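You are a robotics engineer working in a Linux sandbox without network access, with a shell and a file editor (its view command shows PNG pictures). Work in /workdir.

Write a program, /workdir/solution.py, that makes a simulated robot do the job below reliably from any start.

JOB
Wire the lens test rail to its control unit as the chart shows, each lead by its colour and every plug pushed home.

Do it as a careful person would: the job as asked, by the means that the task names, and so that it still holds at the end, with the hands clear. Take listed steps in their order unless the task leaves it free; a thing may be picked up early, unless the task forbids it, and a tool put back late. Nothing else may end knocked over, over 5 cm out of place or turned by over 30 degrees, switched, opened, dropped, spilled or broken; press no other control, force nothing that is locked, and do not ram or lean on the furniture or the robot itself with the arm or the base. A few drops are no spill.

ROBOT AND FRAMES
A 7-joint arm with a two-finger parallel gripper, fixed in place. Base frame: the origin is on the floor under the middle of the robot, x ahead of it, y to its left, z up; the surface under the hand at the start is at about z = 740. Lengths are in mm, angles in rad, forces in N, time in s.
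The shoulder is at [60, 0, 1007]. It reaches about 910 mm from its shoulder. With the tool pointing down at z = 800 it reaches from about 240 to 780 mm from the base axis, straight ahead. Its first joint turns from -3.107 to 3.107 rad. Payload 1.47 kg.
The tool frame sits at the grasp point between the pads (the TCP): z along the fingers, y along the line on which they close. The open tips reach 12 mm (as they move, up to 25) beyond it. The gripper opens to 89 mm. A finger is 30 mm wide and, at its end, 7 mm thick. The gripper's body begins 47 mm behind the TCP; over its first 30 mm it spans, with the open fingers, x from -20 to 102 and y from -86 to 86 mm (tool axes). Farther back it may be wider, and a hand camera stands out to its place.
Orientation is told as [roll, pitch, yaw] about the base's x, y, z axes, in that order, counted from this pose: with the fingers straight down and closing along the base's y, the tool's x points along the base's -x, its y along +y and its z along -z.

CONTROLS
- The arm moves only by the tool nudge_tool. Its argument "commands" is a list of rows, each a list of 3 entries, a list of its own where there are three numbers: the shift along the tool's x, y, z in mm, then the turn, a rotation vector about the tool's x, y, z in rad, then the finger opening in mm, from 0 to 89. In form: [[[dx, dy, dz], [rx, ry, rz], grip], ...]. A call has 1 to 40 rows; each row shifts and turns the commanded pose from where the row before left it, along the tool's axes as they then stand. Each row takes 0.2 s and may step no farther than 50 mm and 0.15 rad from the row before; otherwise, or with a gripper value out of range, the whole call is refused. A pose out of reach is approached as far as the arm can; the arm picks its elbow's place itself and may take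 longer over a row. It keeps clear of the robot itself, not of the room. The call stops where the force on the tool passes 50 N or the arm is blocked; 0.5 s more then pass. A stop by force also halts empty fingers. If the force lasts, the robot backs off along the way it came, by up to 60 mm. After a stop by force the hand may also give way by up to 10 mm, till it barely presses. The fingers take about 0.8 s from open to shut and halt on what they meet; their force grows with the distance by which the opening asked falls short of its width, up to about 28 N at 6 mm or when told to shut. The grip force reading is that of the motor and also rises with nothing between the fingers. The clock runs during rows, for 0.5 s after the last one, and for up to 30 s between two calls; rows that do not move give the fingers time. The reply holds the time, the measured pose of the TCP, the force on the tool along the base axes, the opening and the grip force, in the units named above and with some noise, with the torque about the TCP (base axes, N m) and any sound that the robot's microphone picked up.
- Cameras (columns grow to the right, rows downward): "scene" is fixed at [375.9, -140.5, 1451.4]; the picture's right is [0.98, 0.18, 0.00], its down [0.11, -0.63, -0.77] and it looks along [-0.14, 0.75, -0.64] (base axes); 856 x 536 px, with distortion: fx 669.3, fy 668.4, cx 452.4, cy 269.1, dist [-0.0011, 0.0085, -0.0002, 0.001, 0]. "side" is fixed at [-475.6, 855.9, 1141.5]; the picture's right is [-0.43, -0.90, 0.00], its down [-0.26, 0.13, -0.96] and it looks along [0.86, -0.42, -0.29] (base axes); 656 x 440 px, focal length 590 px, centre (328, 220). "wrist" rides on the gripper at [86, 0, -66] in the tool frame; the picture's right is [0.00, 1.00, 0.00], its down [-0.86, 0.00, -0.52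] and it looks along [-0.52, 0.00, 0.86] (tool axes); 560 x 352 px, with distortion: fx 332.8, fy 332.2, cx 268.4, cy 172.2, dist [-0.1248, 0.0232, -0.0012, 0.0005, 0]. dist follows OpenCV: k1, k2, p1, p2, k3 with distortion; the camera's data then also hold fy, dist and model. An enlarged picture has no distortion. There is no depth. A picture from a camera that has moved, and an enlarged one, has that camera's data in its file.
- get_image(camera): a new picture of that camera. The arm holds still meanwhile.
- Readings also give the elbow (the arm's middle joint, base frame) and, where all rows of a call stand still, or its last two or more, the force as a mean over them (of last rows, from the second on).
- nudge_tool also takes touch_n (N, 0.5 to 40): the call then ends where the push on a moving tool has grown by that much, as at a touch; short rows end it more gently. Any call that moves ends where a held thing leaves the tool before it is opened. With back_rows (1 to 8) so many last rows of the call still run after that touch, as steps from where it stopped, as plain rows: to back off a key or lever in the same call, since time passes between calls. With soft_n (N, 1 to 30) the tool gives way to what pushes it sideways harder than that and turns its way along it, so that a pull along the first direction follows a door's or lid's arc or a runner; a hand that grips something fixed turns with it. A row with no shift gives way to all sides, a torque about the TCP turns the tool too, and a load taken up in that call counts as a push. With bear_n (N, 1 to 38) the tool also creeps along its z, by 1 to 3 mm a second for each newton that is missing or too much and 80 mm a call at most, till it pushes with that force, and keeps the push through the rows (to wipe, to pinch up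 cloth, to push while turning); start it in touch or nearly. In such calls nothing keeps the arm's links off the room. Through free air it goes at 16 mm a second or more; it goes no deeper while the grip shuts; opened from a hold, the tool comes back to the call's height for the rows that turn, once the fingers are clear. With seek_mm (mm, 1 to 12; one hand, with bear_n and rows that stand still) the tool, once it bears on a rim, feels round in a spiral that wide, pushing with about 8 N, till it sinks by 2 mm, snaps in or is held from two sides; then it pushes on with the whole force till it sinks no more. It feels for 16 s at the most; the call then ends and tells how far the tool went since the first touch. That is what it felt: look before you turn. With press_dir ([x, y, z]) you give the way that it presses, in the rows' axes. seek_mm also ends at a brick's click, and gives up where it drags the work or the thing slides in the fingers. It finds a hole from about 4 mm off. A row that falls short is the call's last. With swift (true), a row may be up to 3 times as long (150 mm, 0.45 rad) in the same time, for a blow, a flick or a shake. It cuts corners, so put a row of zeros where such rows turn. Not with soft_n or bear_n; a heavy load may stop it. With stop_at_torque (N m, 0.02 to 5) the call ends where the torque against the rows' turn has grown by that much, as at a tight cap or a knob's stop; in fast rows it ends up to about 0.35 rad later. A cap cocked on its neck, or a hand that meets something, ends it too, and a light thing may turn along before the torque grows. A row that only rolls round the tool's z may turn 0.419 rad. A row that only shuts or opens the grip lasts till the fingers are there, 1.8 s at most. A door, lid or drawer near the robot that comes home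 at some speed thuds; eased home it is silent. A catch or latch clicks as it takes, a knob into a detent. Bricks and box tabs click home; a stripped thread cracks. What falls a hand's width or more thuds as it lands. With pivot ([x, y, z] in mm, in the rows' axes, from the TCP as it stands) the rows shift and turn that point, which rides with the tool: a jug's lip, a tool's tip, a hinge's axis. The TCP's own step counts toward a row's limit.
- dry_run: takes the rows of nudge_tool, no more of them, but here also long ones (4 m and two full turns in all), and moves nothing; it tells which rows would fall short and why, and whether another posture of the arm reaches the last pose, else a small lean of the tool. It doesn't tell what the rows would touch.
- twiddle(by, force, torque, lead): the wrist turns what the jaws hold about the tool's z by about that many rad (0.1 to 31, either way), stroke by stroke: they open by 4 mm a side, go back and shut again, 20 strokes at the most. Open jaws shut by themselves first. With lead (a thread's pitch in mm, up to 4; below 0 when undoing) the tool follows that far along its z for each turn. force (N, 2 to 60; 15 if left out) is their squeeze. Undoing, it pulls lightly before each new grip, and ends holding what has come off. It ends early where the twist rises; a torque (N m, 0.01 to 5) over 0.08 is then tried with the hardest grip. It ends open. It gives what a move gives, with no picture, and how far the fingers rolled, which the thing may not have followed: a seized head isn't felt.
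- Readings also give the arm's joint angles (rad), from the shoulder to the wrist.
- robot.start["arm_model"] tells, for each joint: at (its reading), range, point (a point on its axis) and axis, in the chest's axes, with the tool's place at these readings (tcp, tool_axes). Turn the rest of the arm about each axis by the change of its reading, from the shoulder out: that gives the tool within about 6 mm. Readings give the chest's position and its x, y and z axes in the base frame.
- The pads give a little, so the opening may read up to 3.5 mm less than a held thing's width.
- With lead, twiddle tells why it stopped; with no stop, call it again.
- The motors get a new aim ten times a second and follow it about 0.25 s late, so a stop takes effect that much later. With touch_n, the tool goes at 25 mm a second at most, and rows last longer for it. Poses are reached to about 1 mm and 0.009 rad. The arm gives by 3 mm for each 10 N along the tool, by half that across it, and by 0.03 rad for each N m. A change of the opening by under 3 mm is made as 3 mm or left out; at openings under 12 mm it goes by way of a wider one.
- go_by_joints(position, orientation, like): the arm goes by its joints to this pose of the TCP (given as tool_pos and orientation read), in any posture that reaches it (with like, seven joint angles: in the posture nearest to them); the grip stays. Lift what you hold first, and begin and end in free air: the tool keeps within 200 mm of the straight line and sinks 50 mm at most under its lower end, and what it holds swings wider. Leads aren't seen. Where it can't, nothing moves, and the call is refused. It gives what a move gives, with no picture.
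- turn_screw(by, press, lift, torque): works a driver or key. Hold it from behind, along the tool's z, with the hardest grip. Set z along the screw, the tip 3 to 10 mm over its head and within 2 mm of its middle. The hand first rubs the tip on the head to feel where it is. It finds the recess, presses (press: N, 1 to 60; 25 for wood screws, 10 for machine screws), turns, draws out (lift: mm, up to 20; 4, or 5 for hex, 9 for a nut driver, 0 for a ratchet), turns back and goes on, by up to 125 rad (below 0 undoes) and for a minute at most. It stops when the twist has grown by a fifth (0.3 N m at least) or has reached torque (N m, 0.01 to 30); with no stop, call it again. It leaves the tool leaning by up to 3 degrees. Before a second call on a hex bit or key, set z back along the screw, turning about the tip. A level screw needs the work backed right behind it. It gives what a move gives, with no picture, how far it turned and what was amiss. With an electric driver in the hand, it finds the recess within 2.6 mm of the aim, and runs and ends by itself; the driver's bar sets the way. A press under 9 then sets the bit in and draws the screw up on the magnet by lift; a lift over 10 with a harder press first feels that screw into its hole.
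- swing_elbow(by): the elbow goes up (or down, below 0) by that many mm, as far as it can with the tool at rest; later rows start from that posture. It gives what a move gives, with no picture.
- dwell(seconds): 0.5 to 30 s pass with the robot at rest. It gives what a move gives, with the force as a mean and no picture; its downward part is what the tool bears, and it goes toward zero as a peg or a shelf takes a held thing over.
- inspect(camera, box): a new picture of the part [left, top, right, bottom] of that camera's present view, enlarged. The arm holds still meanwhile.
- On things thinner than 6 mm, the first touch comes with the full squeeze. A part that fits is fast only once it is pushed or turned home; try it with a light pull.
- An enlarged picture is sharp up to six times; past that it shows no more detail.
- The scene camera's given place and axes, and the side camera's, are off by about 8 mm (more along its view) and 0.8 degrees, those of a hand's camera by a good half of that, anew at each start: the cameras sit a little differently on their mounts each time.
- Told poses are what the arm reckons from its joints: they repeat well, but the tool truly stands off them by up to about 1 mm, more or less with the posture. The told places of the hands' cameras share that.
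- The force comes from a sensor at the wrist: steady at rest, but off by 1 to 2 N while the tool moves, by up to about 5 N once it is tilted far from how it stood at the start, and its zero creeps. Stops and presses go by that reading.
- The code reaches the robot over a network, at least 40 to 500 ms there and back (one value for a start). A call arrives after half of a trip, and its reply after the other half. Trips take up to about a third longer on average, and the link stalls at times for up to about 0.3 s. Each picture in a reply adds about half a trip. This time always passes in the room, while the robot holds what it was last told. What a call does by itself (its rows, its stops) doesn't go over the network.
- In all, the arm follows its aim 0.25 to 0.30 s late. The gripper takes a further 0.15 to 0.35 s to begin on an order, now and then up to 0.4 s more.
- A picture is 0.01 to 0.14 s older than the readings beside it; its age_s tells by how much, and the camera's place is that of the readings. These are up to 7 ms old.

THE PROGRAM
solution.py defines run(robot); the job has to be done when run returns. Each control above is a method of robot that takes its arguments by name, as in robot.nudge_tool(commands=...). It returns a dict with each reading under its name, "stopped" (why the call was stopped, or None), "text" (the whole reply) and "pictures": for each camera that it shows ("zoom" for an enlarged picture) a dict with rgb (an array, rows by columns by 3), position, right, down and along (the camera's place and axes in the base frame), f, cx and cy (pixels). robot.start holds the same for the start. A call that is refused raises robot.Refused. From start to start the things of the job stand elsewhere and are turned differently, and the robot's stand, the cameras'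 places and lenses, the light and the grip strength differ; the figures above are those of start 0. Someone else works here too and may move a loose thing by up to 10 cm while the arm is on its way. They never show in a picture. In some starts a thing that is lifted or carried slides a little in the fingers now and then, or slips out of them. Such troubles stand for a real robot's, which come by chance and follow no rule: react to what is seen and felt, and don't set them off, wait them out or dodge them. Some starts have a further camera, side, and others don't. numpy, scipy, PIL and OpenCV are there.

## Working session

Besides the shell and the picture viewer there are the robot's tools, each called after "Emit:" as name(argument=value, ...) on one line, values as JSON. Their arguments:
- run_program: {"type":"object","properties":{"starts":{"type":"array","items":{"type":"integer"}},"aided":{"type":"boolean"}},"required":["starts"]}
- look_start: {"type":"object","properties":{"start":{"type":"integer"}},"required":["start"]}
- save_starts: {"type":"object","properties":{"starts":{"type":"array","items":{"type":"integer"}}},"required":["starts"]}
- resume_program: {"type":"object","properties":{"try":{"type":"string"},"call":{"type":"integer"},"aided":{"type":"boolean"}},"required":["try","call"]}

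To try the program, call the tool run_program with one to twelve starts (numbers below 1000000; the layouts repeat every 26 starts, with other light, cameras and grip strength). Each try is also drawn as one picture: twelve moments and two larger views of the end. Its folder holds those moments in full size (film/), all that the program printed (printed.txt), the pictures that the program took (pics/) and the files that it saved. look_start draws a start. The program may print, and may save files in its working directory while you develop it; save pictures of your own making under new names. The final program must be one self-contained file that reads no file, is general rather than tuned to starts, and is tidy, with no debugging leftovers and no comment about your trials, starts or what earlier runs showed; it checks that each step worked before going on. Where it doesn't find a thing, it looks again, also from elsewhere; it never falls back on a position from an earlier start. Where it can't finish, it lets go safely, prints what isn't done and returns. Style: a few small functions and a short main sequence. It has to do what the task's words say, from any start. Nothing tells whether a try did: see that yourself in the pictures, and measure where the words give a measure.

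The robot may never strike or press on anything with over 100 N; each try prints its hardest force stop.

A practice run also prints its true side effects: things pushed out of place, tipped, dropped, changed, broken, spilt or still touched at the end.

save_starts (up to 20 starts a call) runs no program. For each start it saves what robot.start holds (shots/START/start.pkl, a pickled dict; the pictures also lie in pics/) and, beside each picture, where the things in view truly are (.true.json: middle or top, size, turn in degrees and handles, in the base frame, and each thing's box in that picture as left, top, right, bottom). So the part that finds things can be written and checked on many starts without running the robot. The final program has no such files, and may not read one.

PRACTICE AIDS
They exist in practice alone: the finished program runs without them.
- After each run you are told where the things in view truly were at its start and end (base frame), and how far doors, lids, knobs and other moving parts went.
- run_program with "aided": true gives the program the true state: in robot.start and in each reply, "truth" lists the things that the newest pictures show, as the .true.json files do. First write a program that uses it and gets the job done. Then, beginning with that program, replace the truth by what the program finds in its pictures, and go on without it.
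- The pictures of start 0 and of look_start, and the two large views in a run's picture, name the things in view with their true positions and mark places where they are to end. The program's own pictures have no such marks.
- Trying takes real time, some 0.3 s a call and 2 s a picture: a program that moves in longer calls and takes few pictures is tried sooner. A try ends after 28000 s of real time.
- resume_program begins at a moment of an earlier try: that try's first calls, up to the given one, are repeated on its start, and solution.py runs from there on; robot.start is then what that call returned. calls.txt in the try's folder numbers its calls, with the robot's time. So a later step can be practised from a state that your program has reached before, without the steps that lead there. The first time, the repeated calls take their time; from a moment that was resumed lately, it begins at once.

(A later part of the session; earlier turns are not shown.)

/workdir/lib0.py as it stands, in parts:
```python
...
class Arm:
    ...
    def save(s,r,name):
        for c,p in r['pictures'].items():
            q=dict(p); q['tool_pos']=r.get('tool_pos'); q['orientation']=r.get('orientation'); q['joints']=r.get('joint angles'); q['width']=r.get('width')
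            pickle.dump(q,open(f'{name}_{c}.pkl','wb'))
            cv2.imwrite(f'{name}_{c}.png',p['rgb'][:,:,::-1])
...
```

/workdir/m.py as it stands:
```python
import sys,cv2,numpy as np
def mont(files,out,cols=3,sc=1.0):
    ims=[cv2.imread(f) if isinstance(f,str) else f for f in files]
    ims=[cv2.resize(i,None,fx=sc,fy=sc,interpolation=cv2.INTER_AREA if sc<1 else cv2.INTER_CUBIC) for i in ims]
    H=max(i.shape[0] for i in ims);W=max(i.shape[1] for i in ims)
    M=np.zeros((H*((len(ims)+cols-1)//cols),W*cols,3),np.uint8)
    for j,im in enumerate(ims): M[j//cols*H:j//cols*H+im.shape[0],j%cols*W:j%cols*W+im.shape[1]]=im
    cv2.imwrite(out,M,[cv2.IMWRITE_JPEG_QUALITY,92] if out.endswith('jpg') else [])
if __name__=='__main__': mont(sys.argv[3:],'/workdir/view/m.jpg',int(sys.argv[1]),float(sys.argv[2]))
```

```bash
cd /workdir && cat src/b_rig.py src/c_see.py; cat lg.sh
```

```text
# ---------------------------------------------------------------- finding the rig

def rough_rig(view, near=None):
    """The rig's pose that best fits the picture's colours, and how well (1 is perfect)."""
    parts = [(lattice(box, 24), colour) for *box, colour in RIG_LOOKS]
    points = np.vstack([p for p, _ in parts])
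    colours = np.log(np.vstack([np.tile(colour, (len(p), 1)) for p, colour in parts]))
    colours = (colours - colours.mean(0)).ravel()
    image = np.log(cv2.GaussianBlur(view.rgb.astype(np.float32), (0, 0), 1.5) + 8) - 4

    def scores(guesses):
        out = []
        for part in np.array_split(guesses, len(guesses) // 2000 + 1):
            axes = turned(part[:, 2:] * Z).transpose(0, 2, 1)
            seen = view.sample(points @ axes + (part * (1, 1, 0) + Z * BENCH_HEIGHT)[:, None], image)
            seen = (seen - seen.mean(1, keepdims=True)).reshape(len(part), -1)
            out.append(seen @ colours / (np.linalg.norm(seen, axis=1) + 1) / np.linalg.norm(colours))
        return np.concatenate(out)

    if near is None:
        places = [p for p in lattice([(-900, 900)] * 2, 20)
                  if 400 < np.hypot(*p) < 850 and view.shows([*p, BENCH_HEIGHT])]
        guesses = np.array([(*p, bearing(p) + a) for p in places for a in np.arange(-0.8, 0.81, 0.08)] or [0 * X])
    else:
        guesses = lattice([(-8, 8), (-8, 8), (-4, 4)], 1) * (10, 10, 0.035) + (*near.p[:2], near.heading)
    for step in (10, 5, 2.5, 1.2, 0.6):
        best = guesses[np.argsort(-scores(guesses))[:12]]
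        guesses = (best[:, None] + lattice([(-1, 1)] * 3, 1) * (step, step, step / 250)).reshape(-1, 3)
    fit = scores(guesses)
    x, y, heading = guesses[fit.argmax()]
    return level((x, y, BENCH_HEIGHT), heading), fit.max()


def socket_pose(rig, name):
    return Pose(rig((0, SOCKETS[name][0], SOCKET_HEIGHT)), rig.R)


def socket_spots(view, rig, name, reach):
    """Pixels and strengths of the spots that look most like this socket's opening, within reach of its place."""
    _, wide, high = SOCKETS[name]
    face = Pose(socket_pose(rig, name).p, rig.R @ np.column_stack([Y, Z, X]))
    step, half = 0.25, 11
    points = sheet(face, *[np.arange(-half - r, half + r + step / 2, step) for r in (reach, 2.2 * reach)])
    grey = np.log(view.sample(points).mean(2) + 10)
    x, y = np.meshgrid(*[np.arange(-half, half + step / 2, step)] * 2)
    edge = np.hypot(x, y) - wide if wide == high else np.maximum(abs(x) - wide, abs(y) - high)
    core, rim, around = ((edge > a) & (edge < b) for a, b in ((-1.6, -0.1), (0.1, 0.9), (2.2, 4.4)))
    dark = mean_under(grey, core)
    lifts = [mean_under(grey, rim & side) - dark for side in (x > abs(y), -x > abs(y), y > abs(x), -y > abs(x))]
    clutter = np.sqrt(abs(mean_under(grey ** 2, around) - mean_under(grey, around) ** 2))
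    score = np.mean(lifts, 0) * (np.min(lifts, 0) > 0.03) - 1.5 * clutter
    rows, columns = peaks(score, 0.04, 15, 6)
    places = points[rows + len(x) // 2, columns + len(x) // 2]
    shown = view.shows(places, 12)
    return view.pixels(places[shown]), score[rows, columns][shown]


def sockets_in(views, rig, reach):
    """(view, socket, pixels, strengths) for each socket of which a view shows a likeness."""
    found = [(view, name, *socket_spots(view, rig, name, reach))
             for view in views for name in SOCKETS if view.shows(socket_pose(rig, name).p)]
    return [spots for spots in found if len(spots[2])]


def match_rig(views, rig):
    """The pose near rig that brings most sockets onto their likenesses."""
    guesses = lattice([(-15, 15), (-15, 15), (-9, 9)], 1) * (2, 2, 0.008)
    votes = np.zeros(len(guesses))
    for view, name, pixels, strengths in sockets_in(views, rig, 36):
        places = rig(turned(guesses[:, 2:] * Z) @ (0, SOCKETS[name][0], SOCKET_HEIGHT) + guesses * (1, 1, 0))
        off = np.linalg.norm(view.pixels(places)[:, None] - pixels, axis=2) * view.grain(places[0])
        votes += (np.minimum(strengths, 0.3) * np.exp(-(off / 4) ** 2)).max(1)
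    x, y, turn = guesses[votes.argmax()]
    return level(rig((x, y, 0)), rig.heading + turn)


def fit_rig(found, rig):
    """The rig's pose and the hand camera's mounting error that fit the sockets found; also the misses."""
    def pose(x):
        return level((x[0], x[1], BENCH_HEIGHT), x[2])

    def misses(x):
        out = []
        for view, name, pixels, _ in found:
            view, place = View(view.data, x[3:]), socket_pose(pose(x), name).p
            out.append((view.pixels(place) - pixels[0]) * view.grain(place))
        return np.array(out)

    def residuals(x, scale):
        miss = misses(x) / 0.4
        miss /= (1 + (miss ** 2).sum(1, keepdims=True) / scale ** 2) ** 0.4
        return np.r_[miss.ravel(), x[3:6] / 5, x[6:] / 0.01]

    x = np.r_[rig.p[:2], rig.heading, np.zeros(6)]
    for scale in (20, 8, 4):
        x = least_squares(residuals, x, args=(scale,), x_scale="jac").x
    return pose(x), x[3:], np.linalg.norm(misses(x), axis=1)


def photograph_sockets(arm, rig):
    """Pictures of the rail's and the unit's sockets, each with the hand turned three ways."""
    views = []
    for side, y in ((1, -84), (1, 222), (0, 222), (0, -84), (-1, -84), (-1, 222)):
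        axes = hand_axes(rig.heading + side * 1.2, 0.45 if side else 0.62, -side * 0.45)
        arm.travel(viewpoint(rig((0, y, SOCKET_HEIGHT)), axes, 250, 0.3 if side else 0.17))
        views.append(arm.photograph(rig(lattice([(0, 0), (y - 130, y + 130), (25, 75)], 65))))
    return views


def measure_rig(views, rig):
    """The rig's pose and the hand camera's mounting error, from close pictures of the sockets."""
    rig = match_rig(views, rig)
    for reach in (7, 4, 1.5):
        found = sockets_in(views, rig, reach)
        if len(found) < 10:
            raise Trouble("too few sockets seen")
        rig, error, misses = fit_rig(found, rig)
        views = [View(view.data, error) for view in views]
        log("fit", len(found), (misses < 1.2).sum(), np.median(misses).round(2), rig.p.round(2), round(np.degrees(rig.heading), 2), error.round(4)) #DEBUG
    if (misses < 1.2).sum() < max(15, 0.8 * len(found)):
        raise Trouble("the sockets seen do not fit the rig")
    return rig, error


def find_rig(arm):
    """Finds the rig, by the scene camera's hint or else by looking around with the hand camera."""
    hint, fit = rough_rig(View(arm.robot.start["pictures"]["scene"]))
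    first = outward(arm.pose)
    hinted = [bearing(hint((0, 70, 0)) - SHOULDER) + a for a in (0, 0.1) if fit > 0.6]
    for out in hinted + [first + a for a in (0, -0.5, 0.5, -1, 1)]:
        try:
            arm.travel(Pose(level(SHOULDER, out)((440, 0, 85)), hand_axes(out, 0.75)))
            rig, fit = rough_rig(arm.photograph())
            log("rough", hint.p.round(), np.degrees(hint.heading).round(1), rig.p.round(1), np.degrees(rig.heading).round(1), fit) #DEBUG
            if fit > 0.68:
                rig, arm.mount_error = measure_rig(photograph_sockets(arm, rig), rig)
                return rig
        except Trouble as trouble:
            print("Looking for the rig again:", trouble)
    raise Trouble("the rail and its control unit were not found")


# ---------------------------------------------------------------- seeing the leads

def ramp(value, zero, one):
    return np.clip((value - zero) / (one - zero), 0, 1)


def colour_masks(view, shaded):
    """Soft masks of the leads' colours, of all leads together and of the bare bench."""
    light = np.log(cv2.GaussianBlur(view.rgb.astype(np.float32), (0, 0), 0.6) + 4)
    red, green, blue = light[..., 0] - light[..., 1], light[..., 1], light[..., 2] - light[..., 1]
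    teal = np.float32(red < -0.27) * (abs(blue) < 0.2) + 1e-4
    blue = blue - np.average(blue, weights=teal)
    around = cv2.GaussianBlur(green * teal, (0, 0), 25) / cv2.GaussianBlur(teal, (0, 0), 25)
    bright = ramp(green, 3.8, 4.1) if shaded else ramp(green - around, 0.2, 0.55)
    masks = {"red": ramp(red, 0.15, 0.6) * ramp(blue, -0.8, -0.5),
             "yellow": ramp(blue, -0.33, -0.7) * ramp(red, 0.7, 0.45),
             "blue": ramp(blue, 0.15, 0.4),
             "white": ramp(abs(red), 0.25, 0.13) * ramp(abs(blue), 0.25, 0.15) * bright}
    masks["leads"] = sum(masks.values())
    masks["bench"] = ramp(red, -0.02, -0.16) * ramp(abs(blue), 0.35, 0.2) * (1 - masks["white"])
    blur = 0.7 * view.data["f"] / (view.camera.p[2] - BENCH_HEIGHT)
    return {name: cv2.GaussianBlur(mask, (0, 0), 2 if shaded else blur) for name, mask in masks.items()}


class Sight:
    """Pictures sorted by colour."""

    def __init__(self, *views, shaded=False):
        self.layers = [(view, colour_masks(view, shaded)) for view in views]
        self.fringe = 1.2 + 3 * (views[0].camera.p[2] - BENCH_HEIGHT) / views[0].data["f"]

    def amount(self, name, points):
        """How much of that colour shows at each point of an array of any shape."""
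        rows = np.resize(points, (points.size // 3000 + 1, 1000, 3))
        seen = np.max([view.sample(rows, masks[name]) for view, masks in self.layers], 0)
        return seen.ravel()[:points.size // 3].reshape(points.shape[:-1])


def flat(*boxes, step=2.0):
    """Points of the boxes (x range, y range) in the xy plane and of their mirror images in y."""
    points = np.vstack([lattice([*box, (0, 0)], step) for box in boxes])
    return np.vstack([points, points * (1, -1, 1)])


def spread(guesses, points, height):
    """The points of a level thing for each guess (x, y, heading) of its pose."""
    places = guesses * (1, 1, 0) + Z * height
    return points @ turned(guesses[:, 2:] * Z).transpose(0, 2, 1) + places[:, None]


def plug_likeness(sight, colour, guesses, height):
    """How much each guess (x, y, heading) looks like a plug of that colour: 1 is perfect."""
    wide, _, pin = PLUGS[colour]
    shell = 7.2 if colour == "white" else 0.5
    flanks = [lattice([(-BODY + 2, -2), (y, y), (0, 0)], 2) for y in (wide - 1, 1 - wide)]
    inside = flanks + [flat(((-1, -1), (1, wide - 2)), ((-BODY + 1, -BODY + 1), (1, wide - 2))),
                       flat(((-BODY - RELIEF, -4), (1.5, 1.5)), step=4)]
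    outside = [flat(((-BODY, 0), (wide + 1, wide + 1))),
               flat(((1, 2.5), (shell, wide)), ((pin + 3, pin + 9), (1.5, 1.5))),
               flat(((-BODY - 3, -BODY - 1), (5.2, wide + 0.5)))]
    own = [sight.amount(colour, spread(guesses, points, height)).mean(1) for points in inside + outside]
    filled = [0.6 * seen + 0.4 * np.minimum(sight.amount("leads", spread(guesses, points, height)), 1).mean(1)
              for points, seen in zip(inside, own)]
    return (np.minimum(*filled[:2]) + np.mean(filled, 0)) / 2 - np.mean(own[len(inside):], 0)


def fit_plug(sight, colour, middle):
    """The pose of the plug whose body lies near middle, and its likeness."""
    height = BENCH_HEIGHT + PLUGS[colour].high
    near = lattice([(-6, 6), (-6, 6)], 3) + middle[:2]
    guesses = np.array([(*place, turn) for place in near for turn in np.arange(0, 2 * np.pi, np.pi / 16)])

    def fronts(guesses):
        return guesses + BODY / 2 * np.column_stack([np.cos(guesses[:, 2]), np.sin(guesses[:, 2]), 0 * guesses[:, 2]])

    for step in (1.5, 1, 0.5, 0.25):
        best = guesses[np.argsort(-plug_likeness(sight, colour, fronts(guesses), height))[:8]]
        guesses = (best[:, None] + lattice([(-1, 1)] * 3, 1) * (step, step, step / 18)).reshape(-1, 3)
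    likeness = plug_likeness(sight, colour, fronts(guesses), height)
    x, y, heading = fronts(guesses)[likeness.argmax()]
    return level((x, y, height), heading), likeness.max()


def find_plugs(sight, rig, colour):
    """The poses of the plugs of that colour that lie on the bench in front of the rig, the clearest first."""
    points = sheet(rig.shifted(Z * PLUGS[colour].high), np.arange(-BENCH_DEPTH - 10, 0), np.arange(-450, 600))
    x, y = np.meshgrid(*[np.arange(-7, 8)] * 2)
    mask = sight.amount(colour, points)
    blobs = mean_under(mask, np.hypot(x, y) < 6)
    found = []
    for row, column in zip(*peaks(cv2.GaussianBlur(blobs, (0, 0), 3), 0.5, 21, 8)):
        found.append(fit_plug(sight, colour, points[row + 7, column + 7]))
    plugs = []
    for plug, likeness in sorted(found, key=lambda fit: -fit[1]):
        apart = all(np.linalg.norm(plug(-X * 15) - other(-X * 15)) > 11 for other in plugs)
        log("  cand", colour, rig.local(plug.p).round(1), round(np.degrees(wrapped(plug.heading - rig.heading)), 1), round(float(likeness), 2)) #DEBUG
        if likeness > 0.5 and apart and rig.local(plug([0 * X, -X * BODY]))[:, 0].max() < -3:
            plugs.append(plug)
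    return plugs


def follow_cable(sight, rig, colour, start):
    """Points STRIDE apart along the lead from the plug at start, as far as it shows on the bench."""
    stub = [start(-X * back) for back in np.arange(0, BODY + RELIEF, STRIDE)]
    paths, scores = np.array([[(*p[:2], start.heading + np.pi) for p in stub]]), np.zeros(1)
    bends, best = np.linspace(-0.6, 0.6, 13), (0, paths[0])
    while paths.shape[1] * STRIDE < LEAD and scores.max() > best[0] - 4:
        paths, bend = np.repeat(paths, len(bends), 0), np.tile(bends, len(paths))
        steps = paths[:, -1] + bend[:, None] * Z
        ahead = spread(steps, lattice([(2, STRIDE), (-1, 1), (0, 0)], 2), BENCH_HEIGHT + CABLE / 2)
        seen = 0.7 * sight.amount(colour, ahead) + 0.3 * np.minimum(sight.amount("leads", ahead), 1)
        seen *= rig.local(ahead)[..., 0] > -BENCH_DEPTH
        scores = np.repeat(scores, len(bends)) + seen.mean(1) - 0.35 - 1.2 * bend ** 2
        steps[:, :2] = ahead[:, -2:, :2].mean(1)
        order = np.argsort(-scores)
        kept = order[np.sort(np.unique(np.round(steps[order] / (2, 2, 0.2)), axis=0, return_index=True)[1])[:80]]
        paths, scores = np.concatenate([paths[kept], steps[kept, None]], 1), scores[kept]
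        best = max(best, (scores[0], paths[0]), key=lambda path: path[0])
    return best[1] * (1, 1, 0) + Z * (BENCH_HEIGHT + CABLE / 2)


def fit_cable(sight, colour, near):
    """The pose of the straight piece of that lead nearest to a pose, and how clearly it shows."""
    offsets = lattice([(-20, 20), (-6, 6)], 1) * (0.7, 0.06)
    guesses = np.array([(*near(Y * side)[:2], near.heading + turn) for side, turn in offsets])
    seen = sight.amount(colour, spread(guesses, flat(((-14, 14), (0.6, 0.6))), near.p[2])).mean(1)
    best = np.argmax(seen - 0.01 * abs(offsets[:, 0]))
    return level((*guesses[best, :2], near.p[2]), guesses[best, 2]), seen[best]


def survey(arm, rig, y):
    """The bench in front of the rig from high above."""
    arm.travel(viewpoint(rig((-120, y, 0)), hand_axes(rig.heading, 0.3), 490, 0.3))
    halves = [(y - 420, y + 45), (y - 45, y + 420)]
    return Sight(*[arm.photograph(rig(lattice([(-BENCH_DEPTH, 0), half, (0, 0)], 100))) for half in halves])


def look_down(arm, place, heading):
    """A close sight of a place from straight above, with the hand turned to heading as far as the arm reaches."""
    turn = wrapped(bearing(place - SHOULDER) - heading)
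    hands = [viewpoint(place, hand_axes(heading + part * turn, 0.25), 275, 0.25) for part in (0, 0.25, 0.5, 0.75, 1)]
    arm.travel(next(filter(within_reach, hands), hands[-1]))
    return Sight(arm.photograph(level(place, heading)(lattice([(-50, 50), (-50, 50), (0, 0)], 100))))


def plug_outline(colour):
    """The edges that a held plug shows: their points, the picture's axis across each and the way into the plug."""
    def arc(x, radius, first, last):
        angles = np.linspace(first, last, 6) * [[1], [-1]]
        return np.dstack([x + 0 * angles, radius * np.sin(angles), radius * np.cos(angles)]).reshape(-1, 3)

    def bar(x, ys, z):
        return flat((x, ys), step=0.6) + Z * z

    if colour == "white":
        fronts = [bar((-0.2, -0.2), (6.6, 7.4), -4.6), bar((9.3, 9.3), (1, 4.5), 1.2)]
        rear, sides = bar((-29.8, -29.8), (4.8, 7), 4.7), [bar((-5, -1.5), (8.5, 8.5), 4), bar((1, 6), (6, 6), 2.25)]
    else:
        fronts = [arc(0, -5.7, 0.55, 0.95), arc(0, 1.75 if colour == "blue" else 2.75, 0, 0.7)]
        rear, sides = arc(-29.5, 6.1, 0.85, 1.1), [bar((-5.5, -1.5), (6.47, 6.47), 0)]
    return ([(edge, 0, 1) for edge in fronts] + [(rear, 0, -1)]
            + [(edge[edge[:, 1] * way > 0], 1, way) for edge in sides for way in (1, -1)])


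def fit_held_plug(view, colour, plug):
    """How far a plug has slid and pitched between the fingers, and how clearly it shows."""
    outline, mask = plug_outline(colour), colour_masks(view, True)[colour]
    light = (view.rgb.astype(np.float32) / 255) ** 2.2
    tint, shade = light @ np.float32(TINTS[colour]), cv2.GaussianBlur(light.mean(2), (0, 0), 8) + 0.02
    ray = plug.local(view.camera.p) * (1, 0, 1)
    ray /= np.linalg.norm(ray)
    moves = np.array([[*np.cross(Y, ray), 0], [*ray * 3, 0], [*Y, 0], [0, 0, 0, 0.05]])

    def search(guesses, image, blur, scale, steps):
        slopes = [slope * 2.5 * blur / scale for slope in np.gradient(cv2.GaussianBlur(image, (0, 0), blur))]
        for step in steps:
            guesses = (guesses[:, None] + lattice([(-1, 1)] * 4, 1) @ moves * step).reshape(-1, 4)
            axes = turned(guesses[:, 3:] * Y).transpose(0, 2, 1)
            fit = np.mean([way * view.sample(plug(edge @ axes + guesses[:, None, :3]), slopes[axis]).mean(1)
                           for edge, axis, way in outline], 0)
            best = np.argsort(0.002 * (guesses[:, :3] @ ray) ** 2 - fit)[:12]
            guesses, clear = guesses[best], fit[best[0]]
        return guesses, clear

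    guesses, _ = search(lattice([(-4, 4), (-1, 1), (0, 0), (-4, 4)], 1) @ moves * 3, mask, 3, 1, (1, 0.6))
    guesses, clear = search(guesses, mask, 0.5, 0.25, (0.4, 0.25))
    guesses, _ = search(guesses, tint, 1.1, shade, (0.3, 0.25, 0.2, 0.15, 0.1, 0.05))
    return guesses[0, :3] * (1, 0, 1), guesses[0, 3], clear


def look_in_hand(arm, colour, held):
    """The plug's pose in the tool's frame, measured near the supposed one, or None if it is not to be made out."""
    plug = arm.pose.times(held)
    view = arm.photograph(plug(lattice([(-48, 20), (-20, 20), (0, 0)], 100)))
    shift, pitch, clear = fit_held_plug(view, colour, plug)
    log("in hand", colour, shift.round(1), np.degrees(pitch).round(1), round(float(clear), 2), arm.reading["width"]) #DEBUG
    return held.times(Pose(shift, turned(Y * pitch * (abs(pitch) > PITCH_DOUBT)))) if clear > 0.42 else None


def socket_gap(arm, rig, colour, name):
    """How far the plug stands out from home in that socket, or None if none is there."""
    socket, (wide, high, _) = socket_pose(rig, name), PLUGS[colour]
    arm.travel(viewpoint(socket(-X * 10), hand_axes(rig.heading, 0.35), 230, 0.3))
    sight = Sight(arm.photograph(socket(lattice([(-60, 10), (-40, 40), (0, 0)], 100))))
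    along, across = np.arange(-BODY - 22, -10, 0.1), np.linspace(-wide - 1, wide + 1, 41)
    widths = sight.amount(colour, sheet(socket.shifted(Z * high / 2), along, across)).mean(0) * (2 * wide + 2)
    body = along[cv2.morphologyEx(np.uint8(widths > 2 * wide - 2.7), cv2.MORPH_OPEN, np.ones((61, 1))).ravel() > 0]
    log("gap", name, body[[0, -1]].round(1) if len(body) else None) #DEBUG
    return 1 - BODY - body[0] if len(body) > 100 else None
#!/bin/bash
grep -v "  cand\|\] fit\|\] rough" runs/$1/log.txt | grep -v "   \. .*None None$\|   \. inspect\|   \. .*snap$" | grep -v "   \. .*touch_n': \(3.5\|5\|3\|4\)}" | sed -E "s/\[[-0-9., ]{40,}\] //; s/; the commanded pose.*//; s/ +/ /g; s/^\[([0-9]+) [0-9.]+\]/\1/; s/\. nudge \{'commands': [0-9]+, //; s/the force on the tool changed by as much as was asked/touch/; s/\[ /[/g; s/\. /,/g; s/\.\]/]/g" | cut -c1-${2:-170}
```

View /workdir/runs/021_start11/film.png

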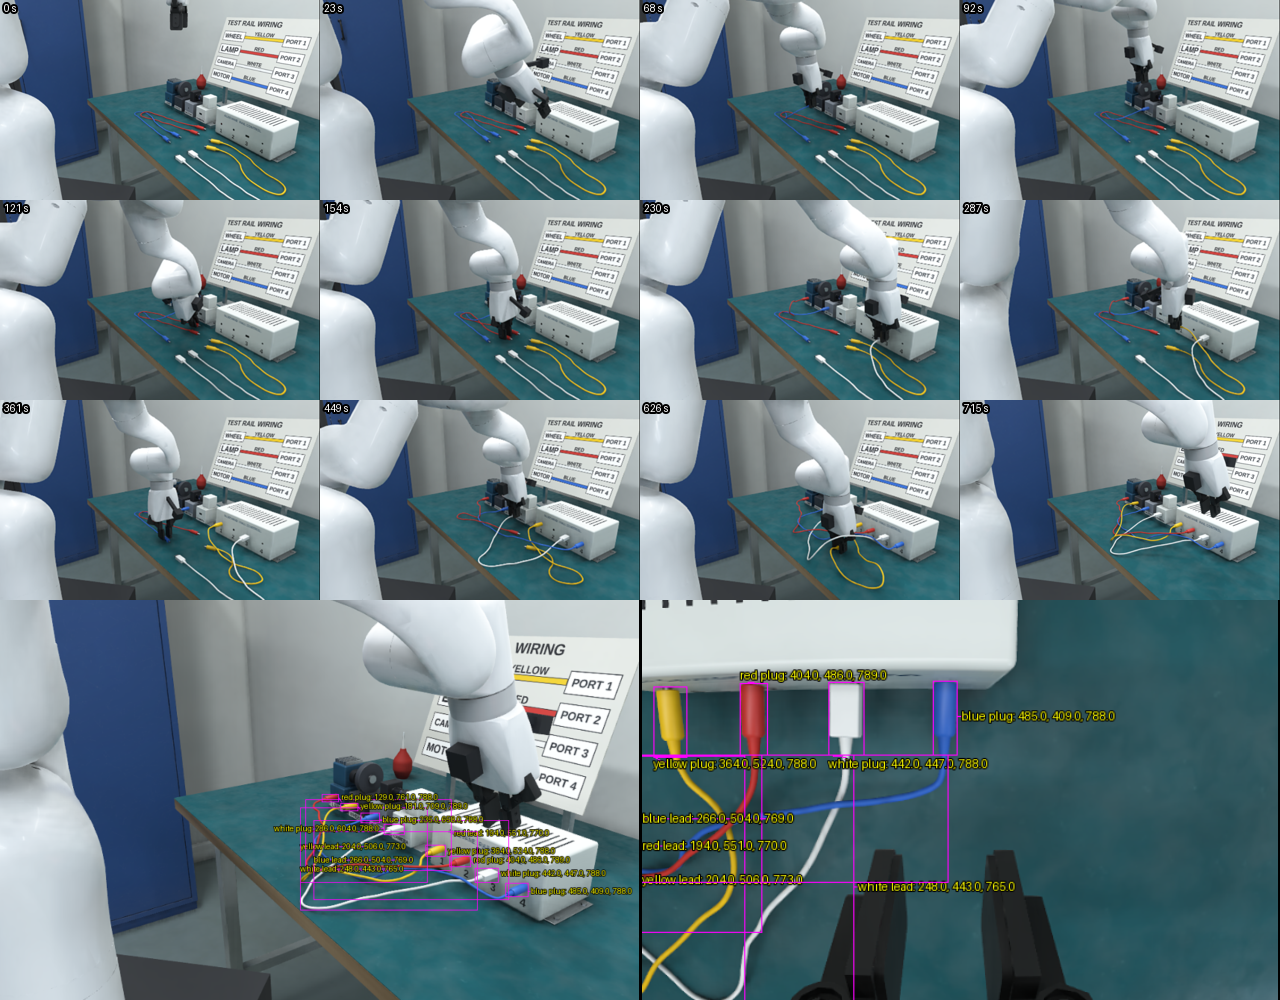

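```bash
cd /workdir && ./lg.sh 021_start11 130 | grep -v "touched\|free place\|lowest\|width"; grep "\] fit" runs/021_start11/log.txt
```

```text
19 ,go_by_joints {'position': [119.18, 670.59, 923.39], 'orientation': [-0.49, 0.4, 2.52], 'like': [1.58, 0.3, 0.0, 1.8, 0.0, 1.1,
25 ends b>MOTOR[-130,75]R r>LAMP[-18,69]C w>PORT 3[-162,-29]R y>PORT 1[-58,-13]C y>WHEEL[-100,-37]R r>PORT 2[-63,52]R b>PORT 4[-17
28 close blue MOTOR (array([-129.9, 74.4, 6.5]), -82.1)
37 in hand blue [0.1 -0,0.3] 3.2 0.69 12.9
41 push 7 [-8.3 0.7 0.1] [-6.3 -0.9 2.5] 
42 push 12 [-4.1 0.7 0.2] [-11.7 -2.4 2.2] 
43 push 16 [-3.1 0.6 0.3] [-15.7 -1.4 0,] 
44 push 20 [0.8 0.6 0.3] [-19.4 -0.7 -0.8] snap
45 push 1.5 [0.9 0.7 0.1] [-0.4 2.4 1.4] snap
51 ends r>LAMP[-18,69]C w>PORT 3[-162,-29]R y>PORT 1[-58,-14]C y>WHEEL[-100,-37]R b>PORT 4[-179,67]R r>PORT 2[-62,52]R w>CAMERA[-2
51 haul red 18.0 [-24,86,2]
72 close red LAMP (array([-108.3, 38.5, 6.5]), -76.3)
81 in hand red [-0.1 -0,0,] -1.6 0.78 12.9
85 push 7 [-6.1 0.8 0.2] [-5.9 -2.5 1.8] 
86 push 12 [-4.1 0.9 0.3] [-11.6 -2.1 1.4] 
87 push 16 [0.6 0.8 0.2] [-16.8 -2.4 1,] snap
88 push 1.5 [0.6 0.7 -0,] [-0.2 2.8 -0.7] snap
94 ends w>PORT 3[-162,-29]R y>PORT 1[-58,-13]C y>WHEEL[-100,-38]R b>PORT 4[-179,67]R w>CAMERA[-210,-29]R r>PORT 2[-62,51]R
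97 close white PORT 3 (array([-161,, -28.4, 5,]), 89.9)
106 in hand white [1.7 -0,-0.5] -1.0 0.68 17.2
110 push 7 [-6.2 0.4 -0.7] [-6.6 0,1.9] 
111 'bear_n': 8, 'press_dir': [0.99, -0.0, 0.11], 'pivot': [31.31, 0.0, 27.03], 'seek_mm': 4} [433.5, 437.7, 810.1] [-0.5, -1.2, 0
111 push 8 [-4,0.8 -1,] [-0.7 -0.4 0.5] 
112 push 12 [-3.9 0.8 -0.9] [-11.1 -0.8 3.6] 
113 push 16 [-0.2 0.7 -0.6] [-7.4 -0.3 -1.3] snap
114 push 1.5 [-0.2 0.6 -0.7] [-2.5 0.4 0.9] snap
120 ends y>PORT 1[-58,-13]C b>PORT 4[-179,67]R w>CAMERA[-210,-29]R y>WHEEL[-100,-37]R r>PORT 2[-62,52]R
120 haul yellow 18.0 [-49,-29,2]
140 close yellow PORT 1 (array([-115.9, 29.8, 6.5]), 123.7)
149 in hand yellow [1.6 -0,-0.9] 0.6 0.81 12.9
153 push 7 [-6.6 0.7 -0.6] [-5.2 -0.5 0.8] 
154 push 12 [-4.6 0.6 -0.6] [-11.7 -1.4 2.4] 
155 push 16 [-0,0.7 -0.8] [-13.5 0.4 -0.4] snap
156 push 1.5 [-0,0.6 -0.9] [-0.5 0.5 -2.8] snap
162 ends b>PORT 4[-179,67]R w>CAMERA[-210,-29]R y>WHEEL[-100,-37] r>PORT 2[-62,51]R
165 close blue PORT 4 (array([-178.8, 67.1, 6.5]), -94.1)
174 in hand blue [0.6 -0,2.3] -2.1 0.74 12.9
178 push 7 [-8.6 0.4 -0.2] [-5.9 0.4 3.2] 
179 push 12 [-4.9 0.6 0,] [-10.7 0.1 1.2] 
180 push 16 [-3.3 0.8 0.1] [-14.9 -0,0.8] 
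181 push 20 [0.9 0.8 0.2] [-18.4 0.3 -0.1] snap
182 push 1.5 [0.8 0.6 -0.2] [-1.9 0.6 0.8] snap
188 ends y>WHEEL[-99,-37] w>CAMERA[-210,-29]R r>PORT 2[-62,52]R
191 close white CAMERA (array([-209.4, -28.2, 5,]), 90.7)
200 in hand white [1.9 -0,0.3] -1.1 0.63 17.2
204 push 7 [-5.7 0.7 0.3] [-6.4 -0.9 3.3] 
205 push 12 [-4,0.7 0.4] [-9.5 -0.4 0.5] 
206 push 16 [0.7 0.7 0.3] [-17.5 -2.4 2.1] snap
207 push 1.5 [0.7 0.6 0.4] [-2.2 0.5 3.1] snap
213 ends y>WHEEL[-100,-38] r>PORT 2[-62,52]C
213 haul red 18.0 [-68,69,2]
231 close red PORT 2 (array([-163.1, 99.6, 6.5]), -66.7)
240 in hand red [-0.4 -0,2,] -3.9 0.75 12.9
244 push 7 [-6.2 0.7 -0.6] [-6.6 0.4 1.8] 
245 push 12 [-4,0.8 -0.5] [-11.2 -0.3 0.8] 
246 push 16 [-0.1 0.6 -0.4] [-9,0.1 -0.8] snap
247 push 1.5 [0,0.6 -0.4] [-2.1 1.1 0.7] snap
253 ends y>WHEEL[-84,-69]
253 haul yellow 174.0 [-74,-207,2]
265 'touch_n': 7.0} [486.4, 326.8, 916.5] [-2.3, 2.7, -2.1] 3.6 stopped in row 5: touch
274 ends y>WHEEL[-107,-30]R
277 close yellow WHEEL (array([-107.1, -30.2, 6.5]), 7.1)
286 in hand yellow [-0.9 -0,0.2] 10.9 0.68 12.9
290 push 7 [-5.8 0.7 1.9] [-7.7 -3.2 4.4] 
291 push 12 [-5.4 0.6 1.8] [-11.9 -2.1 1.7] 
292 push 16 [-5.1 0.7 1.9] [-16.7 -2.1 0.3] 
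293 push 20 [-4.9 0.4 1.9] [-19.9 -1,0,] 
294 push 20 [-3.9 0.3 1.7] [-19.6 1.1 -0.4] 
295 push 22 [0.5 0.5 1.2] [-21.6 -1,0.6] snap
296 push 1.5 [0.2 0.8 1.3] [-2.3 -0.5 2.5] snap
301 gap WHEEL [-29.3 -10.1]
304 gap PORT 1 [-30.4 -10.1]
307 gap LAMP [-28.8 -10.1]
310 gap PORT 2 [-29.5 -10.1]
313 gap CAMERA [-29.3 -10.1]
316 gap PORT 3 [-30,-10.1]
319 gap MOTOR [-28.9 -10.1]
322 gap PORT 4 [-29.3 -10.1]
[21 32.9] fit 20 20 0.09 [375.59 536.93 740.  ] 45.08 [ 0.6697  0.1011 12.3205  0.0003  0.0016 -0.0067]
[21 32.9] fit 20 20 0.08 [375.58 536.95 740.  ] 45.09 [ 0.6535  0.1063 12.3433  0.0004  0.0018 -0.0071]
[21 32.9] fit 20 20 0.08 [375.58 536.94 740.  ] 45.09 [ 0.758  -0.201  12.2845 -0.001   0.0012 -0.007 ]
```

```bash
cd /workdir && ./lg.sh 021_start10 130 | grep -v "touched\|free place\|lowest\|width"; grep "\] fit" runs/021_start10/log.txt
```

```text
19 ,go_by_joints {'position': [81.74, 627.67, 923.39], 'orientation': [-0.49, 0.4, 2.53], 'like': [1.64, 0.3, 0.0, 1.8, 0.0, 1.1, 
25 ends r>LAMP[-55,10]C b>MOTOR[-96,164] y>PORT 1[-57,-93]C w>PORT 3[-181,-20]R r>PORT 2[-100,26]R w>CAMERA[-229,-14]R y>WHEEL[-10
25 haul red 18.0 [-49,27,2]
45 close red LAMP (array([-96,, -50.2, 6.5]), -109.3)
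54 in hand red [-0.9 -0,0.2] -1.9 0.8 12.8
58 push 7 [-6.4 0.5 -0.2] [-8.8 -5.4 3.6] 
59 push 12 [-4.4 0.1 0.2] [-12.2 -0.6 -0.5] 
60 push 16 [0.5 0.2 0,] [-15.6 -2,0.6] snap
61 push 1.5 [0.5 0.3 -0,] [-2.3 -2.1 1.1] snap
67 ends y>PORT 1[-57,-94]C b>MOTOR[-95,164] r>PORT 2[-120,27]R w>PORT 3[-181,-20]R y>WHEEL[-105,-102]R w>CAMERA[-229,-14]R b>PORT 
67 haul yellow 18.0 [-54,-111,2]
87 close yellow PORT 1 (array([-95.7, -30.5, 6.5]), 101.2)
96 in hand yellow [0.7 -0,0.3] -1.3 0.8 12.8
100 push 7 [-6.1 0.1 0.3] [-7.2 -1.3 3.7] 
101 push 12 [-3.8 0.1 0.4] [-12.6 0,1.9] 
102 push 16 [0.6 0.3 0.2] [-17.1 -0.4 0,] snap
103 push 1.5 [0.7 0.2 0.2] [-2.8 -0.6 1.4] snap
109 ends b>MOTOR[-94,164] w>PORT 3[-180,-20]R r>PORT 2[-120,27]R y>WHEEL[-104,-101] b>PORT 4[-143,171]R w>CAMERA[-229,-14]R
109 haul blue 18.0 [-93,182,2]
128 close blue MOTOR (array([-84,, 99.7, 6.5]), -95.6)
137 in hand blue [0,-0,0.5] -1.6 0.76 12.8
141 push 7 [-5.5 0.2 0.1] [-5.7 -2.1 2.1] 
142 push 12 [-3.6 0.1 0.1] [-12.2 -2.1 2.1] 
143 push 16 [0.9 -0.1 0.1] [-17.1 -1.4 0.6] snap
144 push 1.5 [0.7 0.2 0.2] [-5.1 -2.5 2,] snap
150 ends w>PORT 3[-181,-20]R r>PORT 2[-115,58]R y>WHEEL[-105,-101] b>PORT 4[-144,171]R w>CAMERA[-229,-14]R
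153 close white PORT 3 (array([-180.8, -19.7, 5,]), 83.5)
162 in hand white [-0.4 -0,-1.7] 0.7 0.67 17.3
166 push 7 [-6.8 -0.5 -1,] [-7.4 -1,1.1] 
167 push 8 [-2.3 -0.3 -1.2] [-8.5 -0.8 1.5] 
168 push 12 [-0.6 0,-1,] [-12.4 -0.8 1,] snap
169 push 1.5 [-0.5 0,-1.1] [-2.1 -1.3 -2.6] snap
175 ends r>PORT 2[-115,58]R y>WHEEL[-104,-102] b>PORT 4[-144,170]R w>CAMERA[-229,-15]R
178 close red PORT 2 (array([-115.4, 57.8, 6.5]), -73.9)
187 in hand red [0.3 -0,0.5] -1.6 0.78 12.8
191 push 7 [-5.4 0.2 0.1] [-8.1 -0.3 3.7] 
192 push 12 [-3.5 0.1 0.2] [-12.9 -0.6 1,] 
193 push 16 [1.2 0.1 0.2] [-15.5 -0.2 0,] snap
194 push 1.5 [1.1 0.2 -0.1] [-2.8 -0.6 0.9] snap
200 ends w>CAMERA[-229,-14]R y>WHEEL[-104,-101] b>PORT 4[-143,171]
203 close white CAMERA (array([-228.3, -13.5, 5,]), 83.5)
212 in hand white [0.3 -0,0.4] -1.7 0.66 17.3
216 push 7 [-5.9 0.2 -0.2] [-8,-2.2 2.9] 
217 push 12 [-3.8 0.2 0.1] [-11.8 -1.2 0.5] 
218 push 16 [0.9 0.2 0.3] [-17.4 -1.5 1.7] snap
219 push 1.5 [0.8 0.2 0.1] [0.6 -1.6 0,] snap
225 ends y>WHEEL[-104,-102] b>PORT 4[-143,170]
225 haul yellow 48.0 [-119,-147,2]
244 close yellow WHEEL (array([-168.3, -128.7, 6.5]), 74.6)
253 in hand yellow [0.7 -0,-0.1] -1.1 0.8 12.8
257 push 7 [-6.3 0.1 -0,] [-6.2 -3.1 2.2] 
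258 push 12 [-4.3 0.1 0.1] [-12.2 -1.1 0.9] 
259 push 16 [0.3 0,0.1] [-17.6 -3.5 0.5] snap
260 push 1.5 [0.4 0.2 0.1] [-2.1 -1.3 -1,] snap
266 ends b>PORT 4[-144,170]
266 haul blue 18.0 [-142,188,2]
283 ,go_by_joints {'position': [-19.99, 582.24, 936.28], 'orientation': [0.0, 0.25, 2.26], 'like': [1.73, 0.3, 0.0, 1.8, 0.0, 1.1,
285 close blue PORT 4 (array([-205.4, 227.7, 6.5]), -98.0)
294 in hand blue [0.8 -0,1.1] 1.4 0.76 12.8
298 push 7 [-6.3 0.3 0.3] [-3,-0.9 2.1] 
299 push 12 [-5.2 0.2 0.6] [-11.9 0.1 2.8] 
300 push 16 [-4.9 0.2 0.7] [-15.5 -0.2 0.5] 
301 push 20 [-4.6 0,0.4] [-19.2 0,0.8] 
302 push 20 [0.7 0,-0.1] [-20.1 -0.1 -1.1] snap
303 push 1.5 [0.8 0,-0.4] [-2.8 -0.8 0.6] snap
308 gap WHEEL [-31.6 -10.1]
311 gap PORT 1 [-29,-10.1]
314 gap LAMP [-28.8 -10.1]
317 gap PORT 2 [-28.8 -10.1]
320 gap CAMERA [-29.2 -10.1]
323 gap PORT 3 [-29,-10.1]
326 gap MOTOR [-28.9 -10.1]
329 gap PORT 4 [-28.9 -10.1]
335 push 7 [-2.6 0,0.1] [-8.9 -4.5 3.2] 
336 push 12 [0.4 -0,0.1] [-12.4 -1,1.2] 
337 push 16 [0.5 -0.1 0.2] [-15.4 -0.6 -0.4] 
338 push 20 [0.5 -0,0.1] [-19.4 -1.9 -0.3] 
339 push 20 [0.5 -0.2 0.1] [-20,-0.6 0.4] 
340 push 22 [0.5 -0.2 0.1] [-21.4 -1,-0.1] 
341 push 25 [1.2 -0.1 -0.4] [-25.3 -1.5 0.2] 
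342 push 1.5 [1.2 0,-0.6] [-2.1 -1.8 0.6] 
347 gap WHEEL [-28.7 -10.1]
350 gap PORT 1 [-29.1 -10.1]
353 gap LAMP [-28.7 -10.1]
356 gap PORT 2 [-28.8 -10.1]
359 gap CAMERA [-29.1 -10.1]
362 gap PORT 3 [-29.2 -10.1]
365 gap MOTOR [-28.8 -10.1]
368 gap PORT 4 [-28.7 -10.1]
[21 28.5] fit 20 20 0.11 [339.64 501.38 740.  ] 45.03 [ 0.236  -2.9996  2.0609 -0.0025  0.0004  0.0005]
[21 28.5] fit 20 20 0.1 [339.68 501.38 740.  ] 45.03 [ 0.0227 -3.1135  2.0766 -0.0027  0.0013  0.0009]
[21 28.5] fit 20 20 0.1 [339.69 501.38 740.  ] 45.03 [-0.0831 -3.1669  2.0576 -0.0029  0.0017  0.0011]
```

```bash
cd /workdir && grep -c "pop" runs/021_start1[01]/log.txt; cat pk.py; python3 - <<'E'
import pickle,numpy as np,cv2
from PIL import Image
ims=[]
for r,ns in (("021_start11",(301,304,307,316)),("021_start10",(308,347,311,314))):
    row=[]
    for n in ns:
        a=pickle.load(open(f"runs/{r}/pic{n:03d}.pkl","rb"))["rgb"]
        row.append(cv2.resize(a,(400,360)))
    ims.append(np.hstack(row))
Image.fromarray(np.vstack(ims)).save("view/m.jpg",quality=88)
E
sed -n '/^\[25[3-9] /,/^\[30[0-8] /p' runs/021_start10/log.txt | grep -v "cand" | sed -E "s/\[[-0-9., ]{40,}\] //" | cut -c1-200 | head -50
```

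```text
runs/021_start10/log.txt:0
runs/021_start11/log.txt:0
import sys,pickle,cv2
from m import mont
run=sys.argv[1]; cols=int(sys.argv[2]); sc=float(sys.argv[3])
ims=[]
for n in sys.argv[4:]:
    im=pickle.load(open(f'runs/{run}/pic{int(n):03d}.pkl','rb'))['rgb'][...,::-1].copy()
    cv2.putText(im,n,(8,40),0,1.3,(255,0,255),3); ims.append(im)
print([i.shape for i in ims][:3])
mont(ims,'view/m.jpg',cols,sc)
[253 485.4]    . inspect [203, 143, 331, 304]
[253 485.4] in hand yellow [ 0.7 -0.  -0.1] -1.1 0.8 12.8
[254 487.2]    . nudge {'commands': 5} [122.9, 650.9, 809.1] [0.1, 0.9, -0.5] 12.8 None None
[255 488.3]    . nudge {'commands': 2} [127.2, 655.1, 809.6] [0.1, 0.5, -1.0] 12.8 None None
[256 489.3]    . nudge {'commands': 2} [129.9, 658.1, 810.0] [0.0, 0.9, -1.0] 12.8 None None
[257 491.9]    . nudge {'commands': 10, 'bear_n': 7, 'press_dir': [0.99, -0.0, 0.12], 'pivot': [31.08, 0.0, 25.6]} [135.0, 663.3, 809.8] [-2.2, -5.7, 1.2] 12.8 None None
[257 491.9] push 7 [-6.3  0.1 -0. ] [-6.2 -3.1  2.2] 
[258 494.5]    . nudge {'commands': 10, 'bear_n': 12, 'press_dir': [0.99, -0.0, 0.11], 'pivot': [31.08, 0.0, 25.6]} [136.8, 664.7, 810.2] [-7.8, -8.5, -0.1] 12.8 None None
[258 494.5] push 12 [-4.3  0.1  0.1] [-12.2  -1.1   0.9] 
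[259 497.1]    . nudge {'commands': 10, 'bear_n': 16, 'press_dir': [0.99, 0.0, 0.1], 'pivot': [31.08, 0.0, 25.6]} [140.1, 668.1, 810.3] [-10.0, -14.0, -0.5] 12.8 None snap
[259 497.1] push 16 [0.3 0.  0.1] [-17.6  -3.5   0.5] snap
[260 499.8]    . nudge {'commands': 10, 'bear_n': 1.5, 'press_dir': [1.0, 0.0, 0.1], 'pivot': [31.08, 0.0, 25.6]} [139.7, 668.0, 809.8] [-0.6, -1.5, -2.0] 12.8 None None
[260 499.8] push 1.5 [0.4 0.2 0.1] [-2.1 -1.3 -1. ] snap
[261 501.2]    . nudge {'commands': 1} [140.1, 669.0, 810.6] [-0.4, 1.4, -0.7] 22.7 None None
[262 503.0]    . nudge {'commands': 6} [130.6, 658.8, 929.4] [-0.2, 0.7, -0.7] 22.7 None None
[263 505.0]    . go_by {'position': [164.61, 418.1, 1141.53], 'orientation': [0.0, 0.3, -2.36], 'like': [1.37, 0.3, 0.0, 1.8, 0.0, 1.1, 0.59]} [164.3, 418.1, 1141.4] [-0.3, 1.1, -0.7] 22.7 None None
[264 505.8]    . nudge {'commands': 1} [164.7, 418.0, 1141.8] [0.0, 1.6, -0.5] 22.7 None None
[265 505.8]    . inspect [235, 3, 535, 190]
[266 505.8]    . inspect [0, 3, 300, 190]
[266 505.8] ends b>PORT 4[-144.  170.]
[266 505.8] haul blue 18.0 [-142.  188.    2.]
[267 509.4]    . go_by {'position': [63.68, 585.99, 931.78], 'orientation': [0.0, 0.25, 2.26], 'like': [1.6, 0.3, 0.0, 1.8, 0.0, 1.1, 2.48]} [63.5, 586.4, 931.4] [-0.1, 0.7, -0.9] 22.7 None None
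[268 510.2]    . nudge {'commands': 1} [63.6, 586.2, 931.6] [-0.1, 0.7, -0.8] 22.7 None None
[269 510.2]    . inspect [203, 8, 331, 135]
[269 510.2] free place [-205.  230.    6.] -96.0 21.0
[270 512.2]    . nudge {'commands': 4} [106.4, 533.3, 862.5] [0.1, 1.1, -0.6] 20.0 None None
[271 513.5]    . nudge {'commands': 3} [105.8, 533.9, 795.5] [-0.2, 1.0, -0.6] 20.0 None None
[272 515.1]    . nudge {'commands': 5, 'touch_n': 5} [105.9, 533.9, 778.4] [0.1, 0.8, -0.3] 20.0 None None
[273 517.9]    . nudge {'commands': 11, 'touch_n': 3.5} [105.5, 534.7, 769.6] [0.2, 1.3, 0.9] 20.0 None None
[273 517.9] touched -2.5
[274 518.9]    . nudge {'commands': 2} [105.9, 534.5, 770.2] [0.2, 1.6, 0.6] 20.0 None None
[274 518.9] lowest -1.9 roll 0.0 [0.2 1.6 0.6]
[275 520.3]    . nudge {'commands': 1} [105.9, 534.6, 770.7] [0.6, 1.1, 1.0] 13.1 None None
[275 520.3] width 13.1
[276 522.1]    . nudge {'commands': 3, 'touch_n': 7.0} [90.1, 553.5, 775.9] [-0.3, 0.4, -0.9] 12.8 None None
[277 525.8]    . nudge {'commands': 5, 'touch_n': 7.0} [90.3, 553.1, 846.5] [0.3, 1.3, -1.1] 12.8 None None
[278 529.6]    . nudge {'commands': 5, 'touch_n': 7.0} [20.7, 532.7, 846.3] [1.2, 1.4, -1.2] 12.8 None None
[279 532.8]    . nudge {'commands': 5, 'touch_n': 7.0} [20.6, 532.7, 785.3] [0.2, 0.8, -0.8] 12.8 None None
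[280 534.5]    . nudge {'commands': 5, 'touch_n': 4} [20.7, 533.0, 770.6] [0.3, 1.3, 0.1] 12.8 stopped in row 5: the force on the tool changed by as much as was asked; the commanded pose now lies on t
[281 535.7]    . nudge {'commands': 1} [20.7, 532.9, 770.6] [0.1, 0.9, -0.3] 22.7 None None
[282 537.5]    . nudge {'commands': 6} [20.7, 533.0, 890.6] [1.5, 2.1, -1.7] 23.2 None None
[282 537.5] free place [-105. -180.    6.] 0.0 4.0
[283 537.5]    . go_by_joints {'position': [-19.99, 582.24, 936.28], 'orientation': [0.0, 0.25, 2.26], 'like': [1.73, 0.3, 0.0, 1.8, 0.0, 1.1, 2.62]} REFUSED it found no way there; nothing moved
[284 539.2]    . nudge {'commands': 3} [-8.7, 582.6, 929.0] [12.5, 5.3, -10.0] 25.6 None None
[285 539.2]    . inspect [214, 21, 344, 149]
[285 539.2] close blue PORT 4 (array([-205.4,  227.7,    6.5]), -98.0)
[286 540.8]    . nudge {'commands': 4} [0.3, 544.1, 862.9] [0.2, 1.0, -0.5] 20.3 None None
[287 542.0]    . nudge {'commands': 3} [17.9, 538.8, 790.2] [0.3, 0.8, -1.2] 20.3 None None
[288 543.6]    . nudge {'commands': 5, 'touch_n': 5} [18.2, 536.6, 772.7] [0.2, 1.0, -0.2] 20.3 None None
[289 546.1]    . nudge {'commands': 10, 'touch_n': 3.5} [19.9, 534.9, 767.1] [-0.3, 0.3, 0.0] 20.3 stopped in row 9: the force on the tool changed by as much as was asked; the commanded pose now lies 
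```

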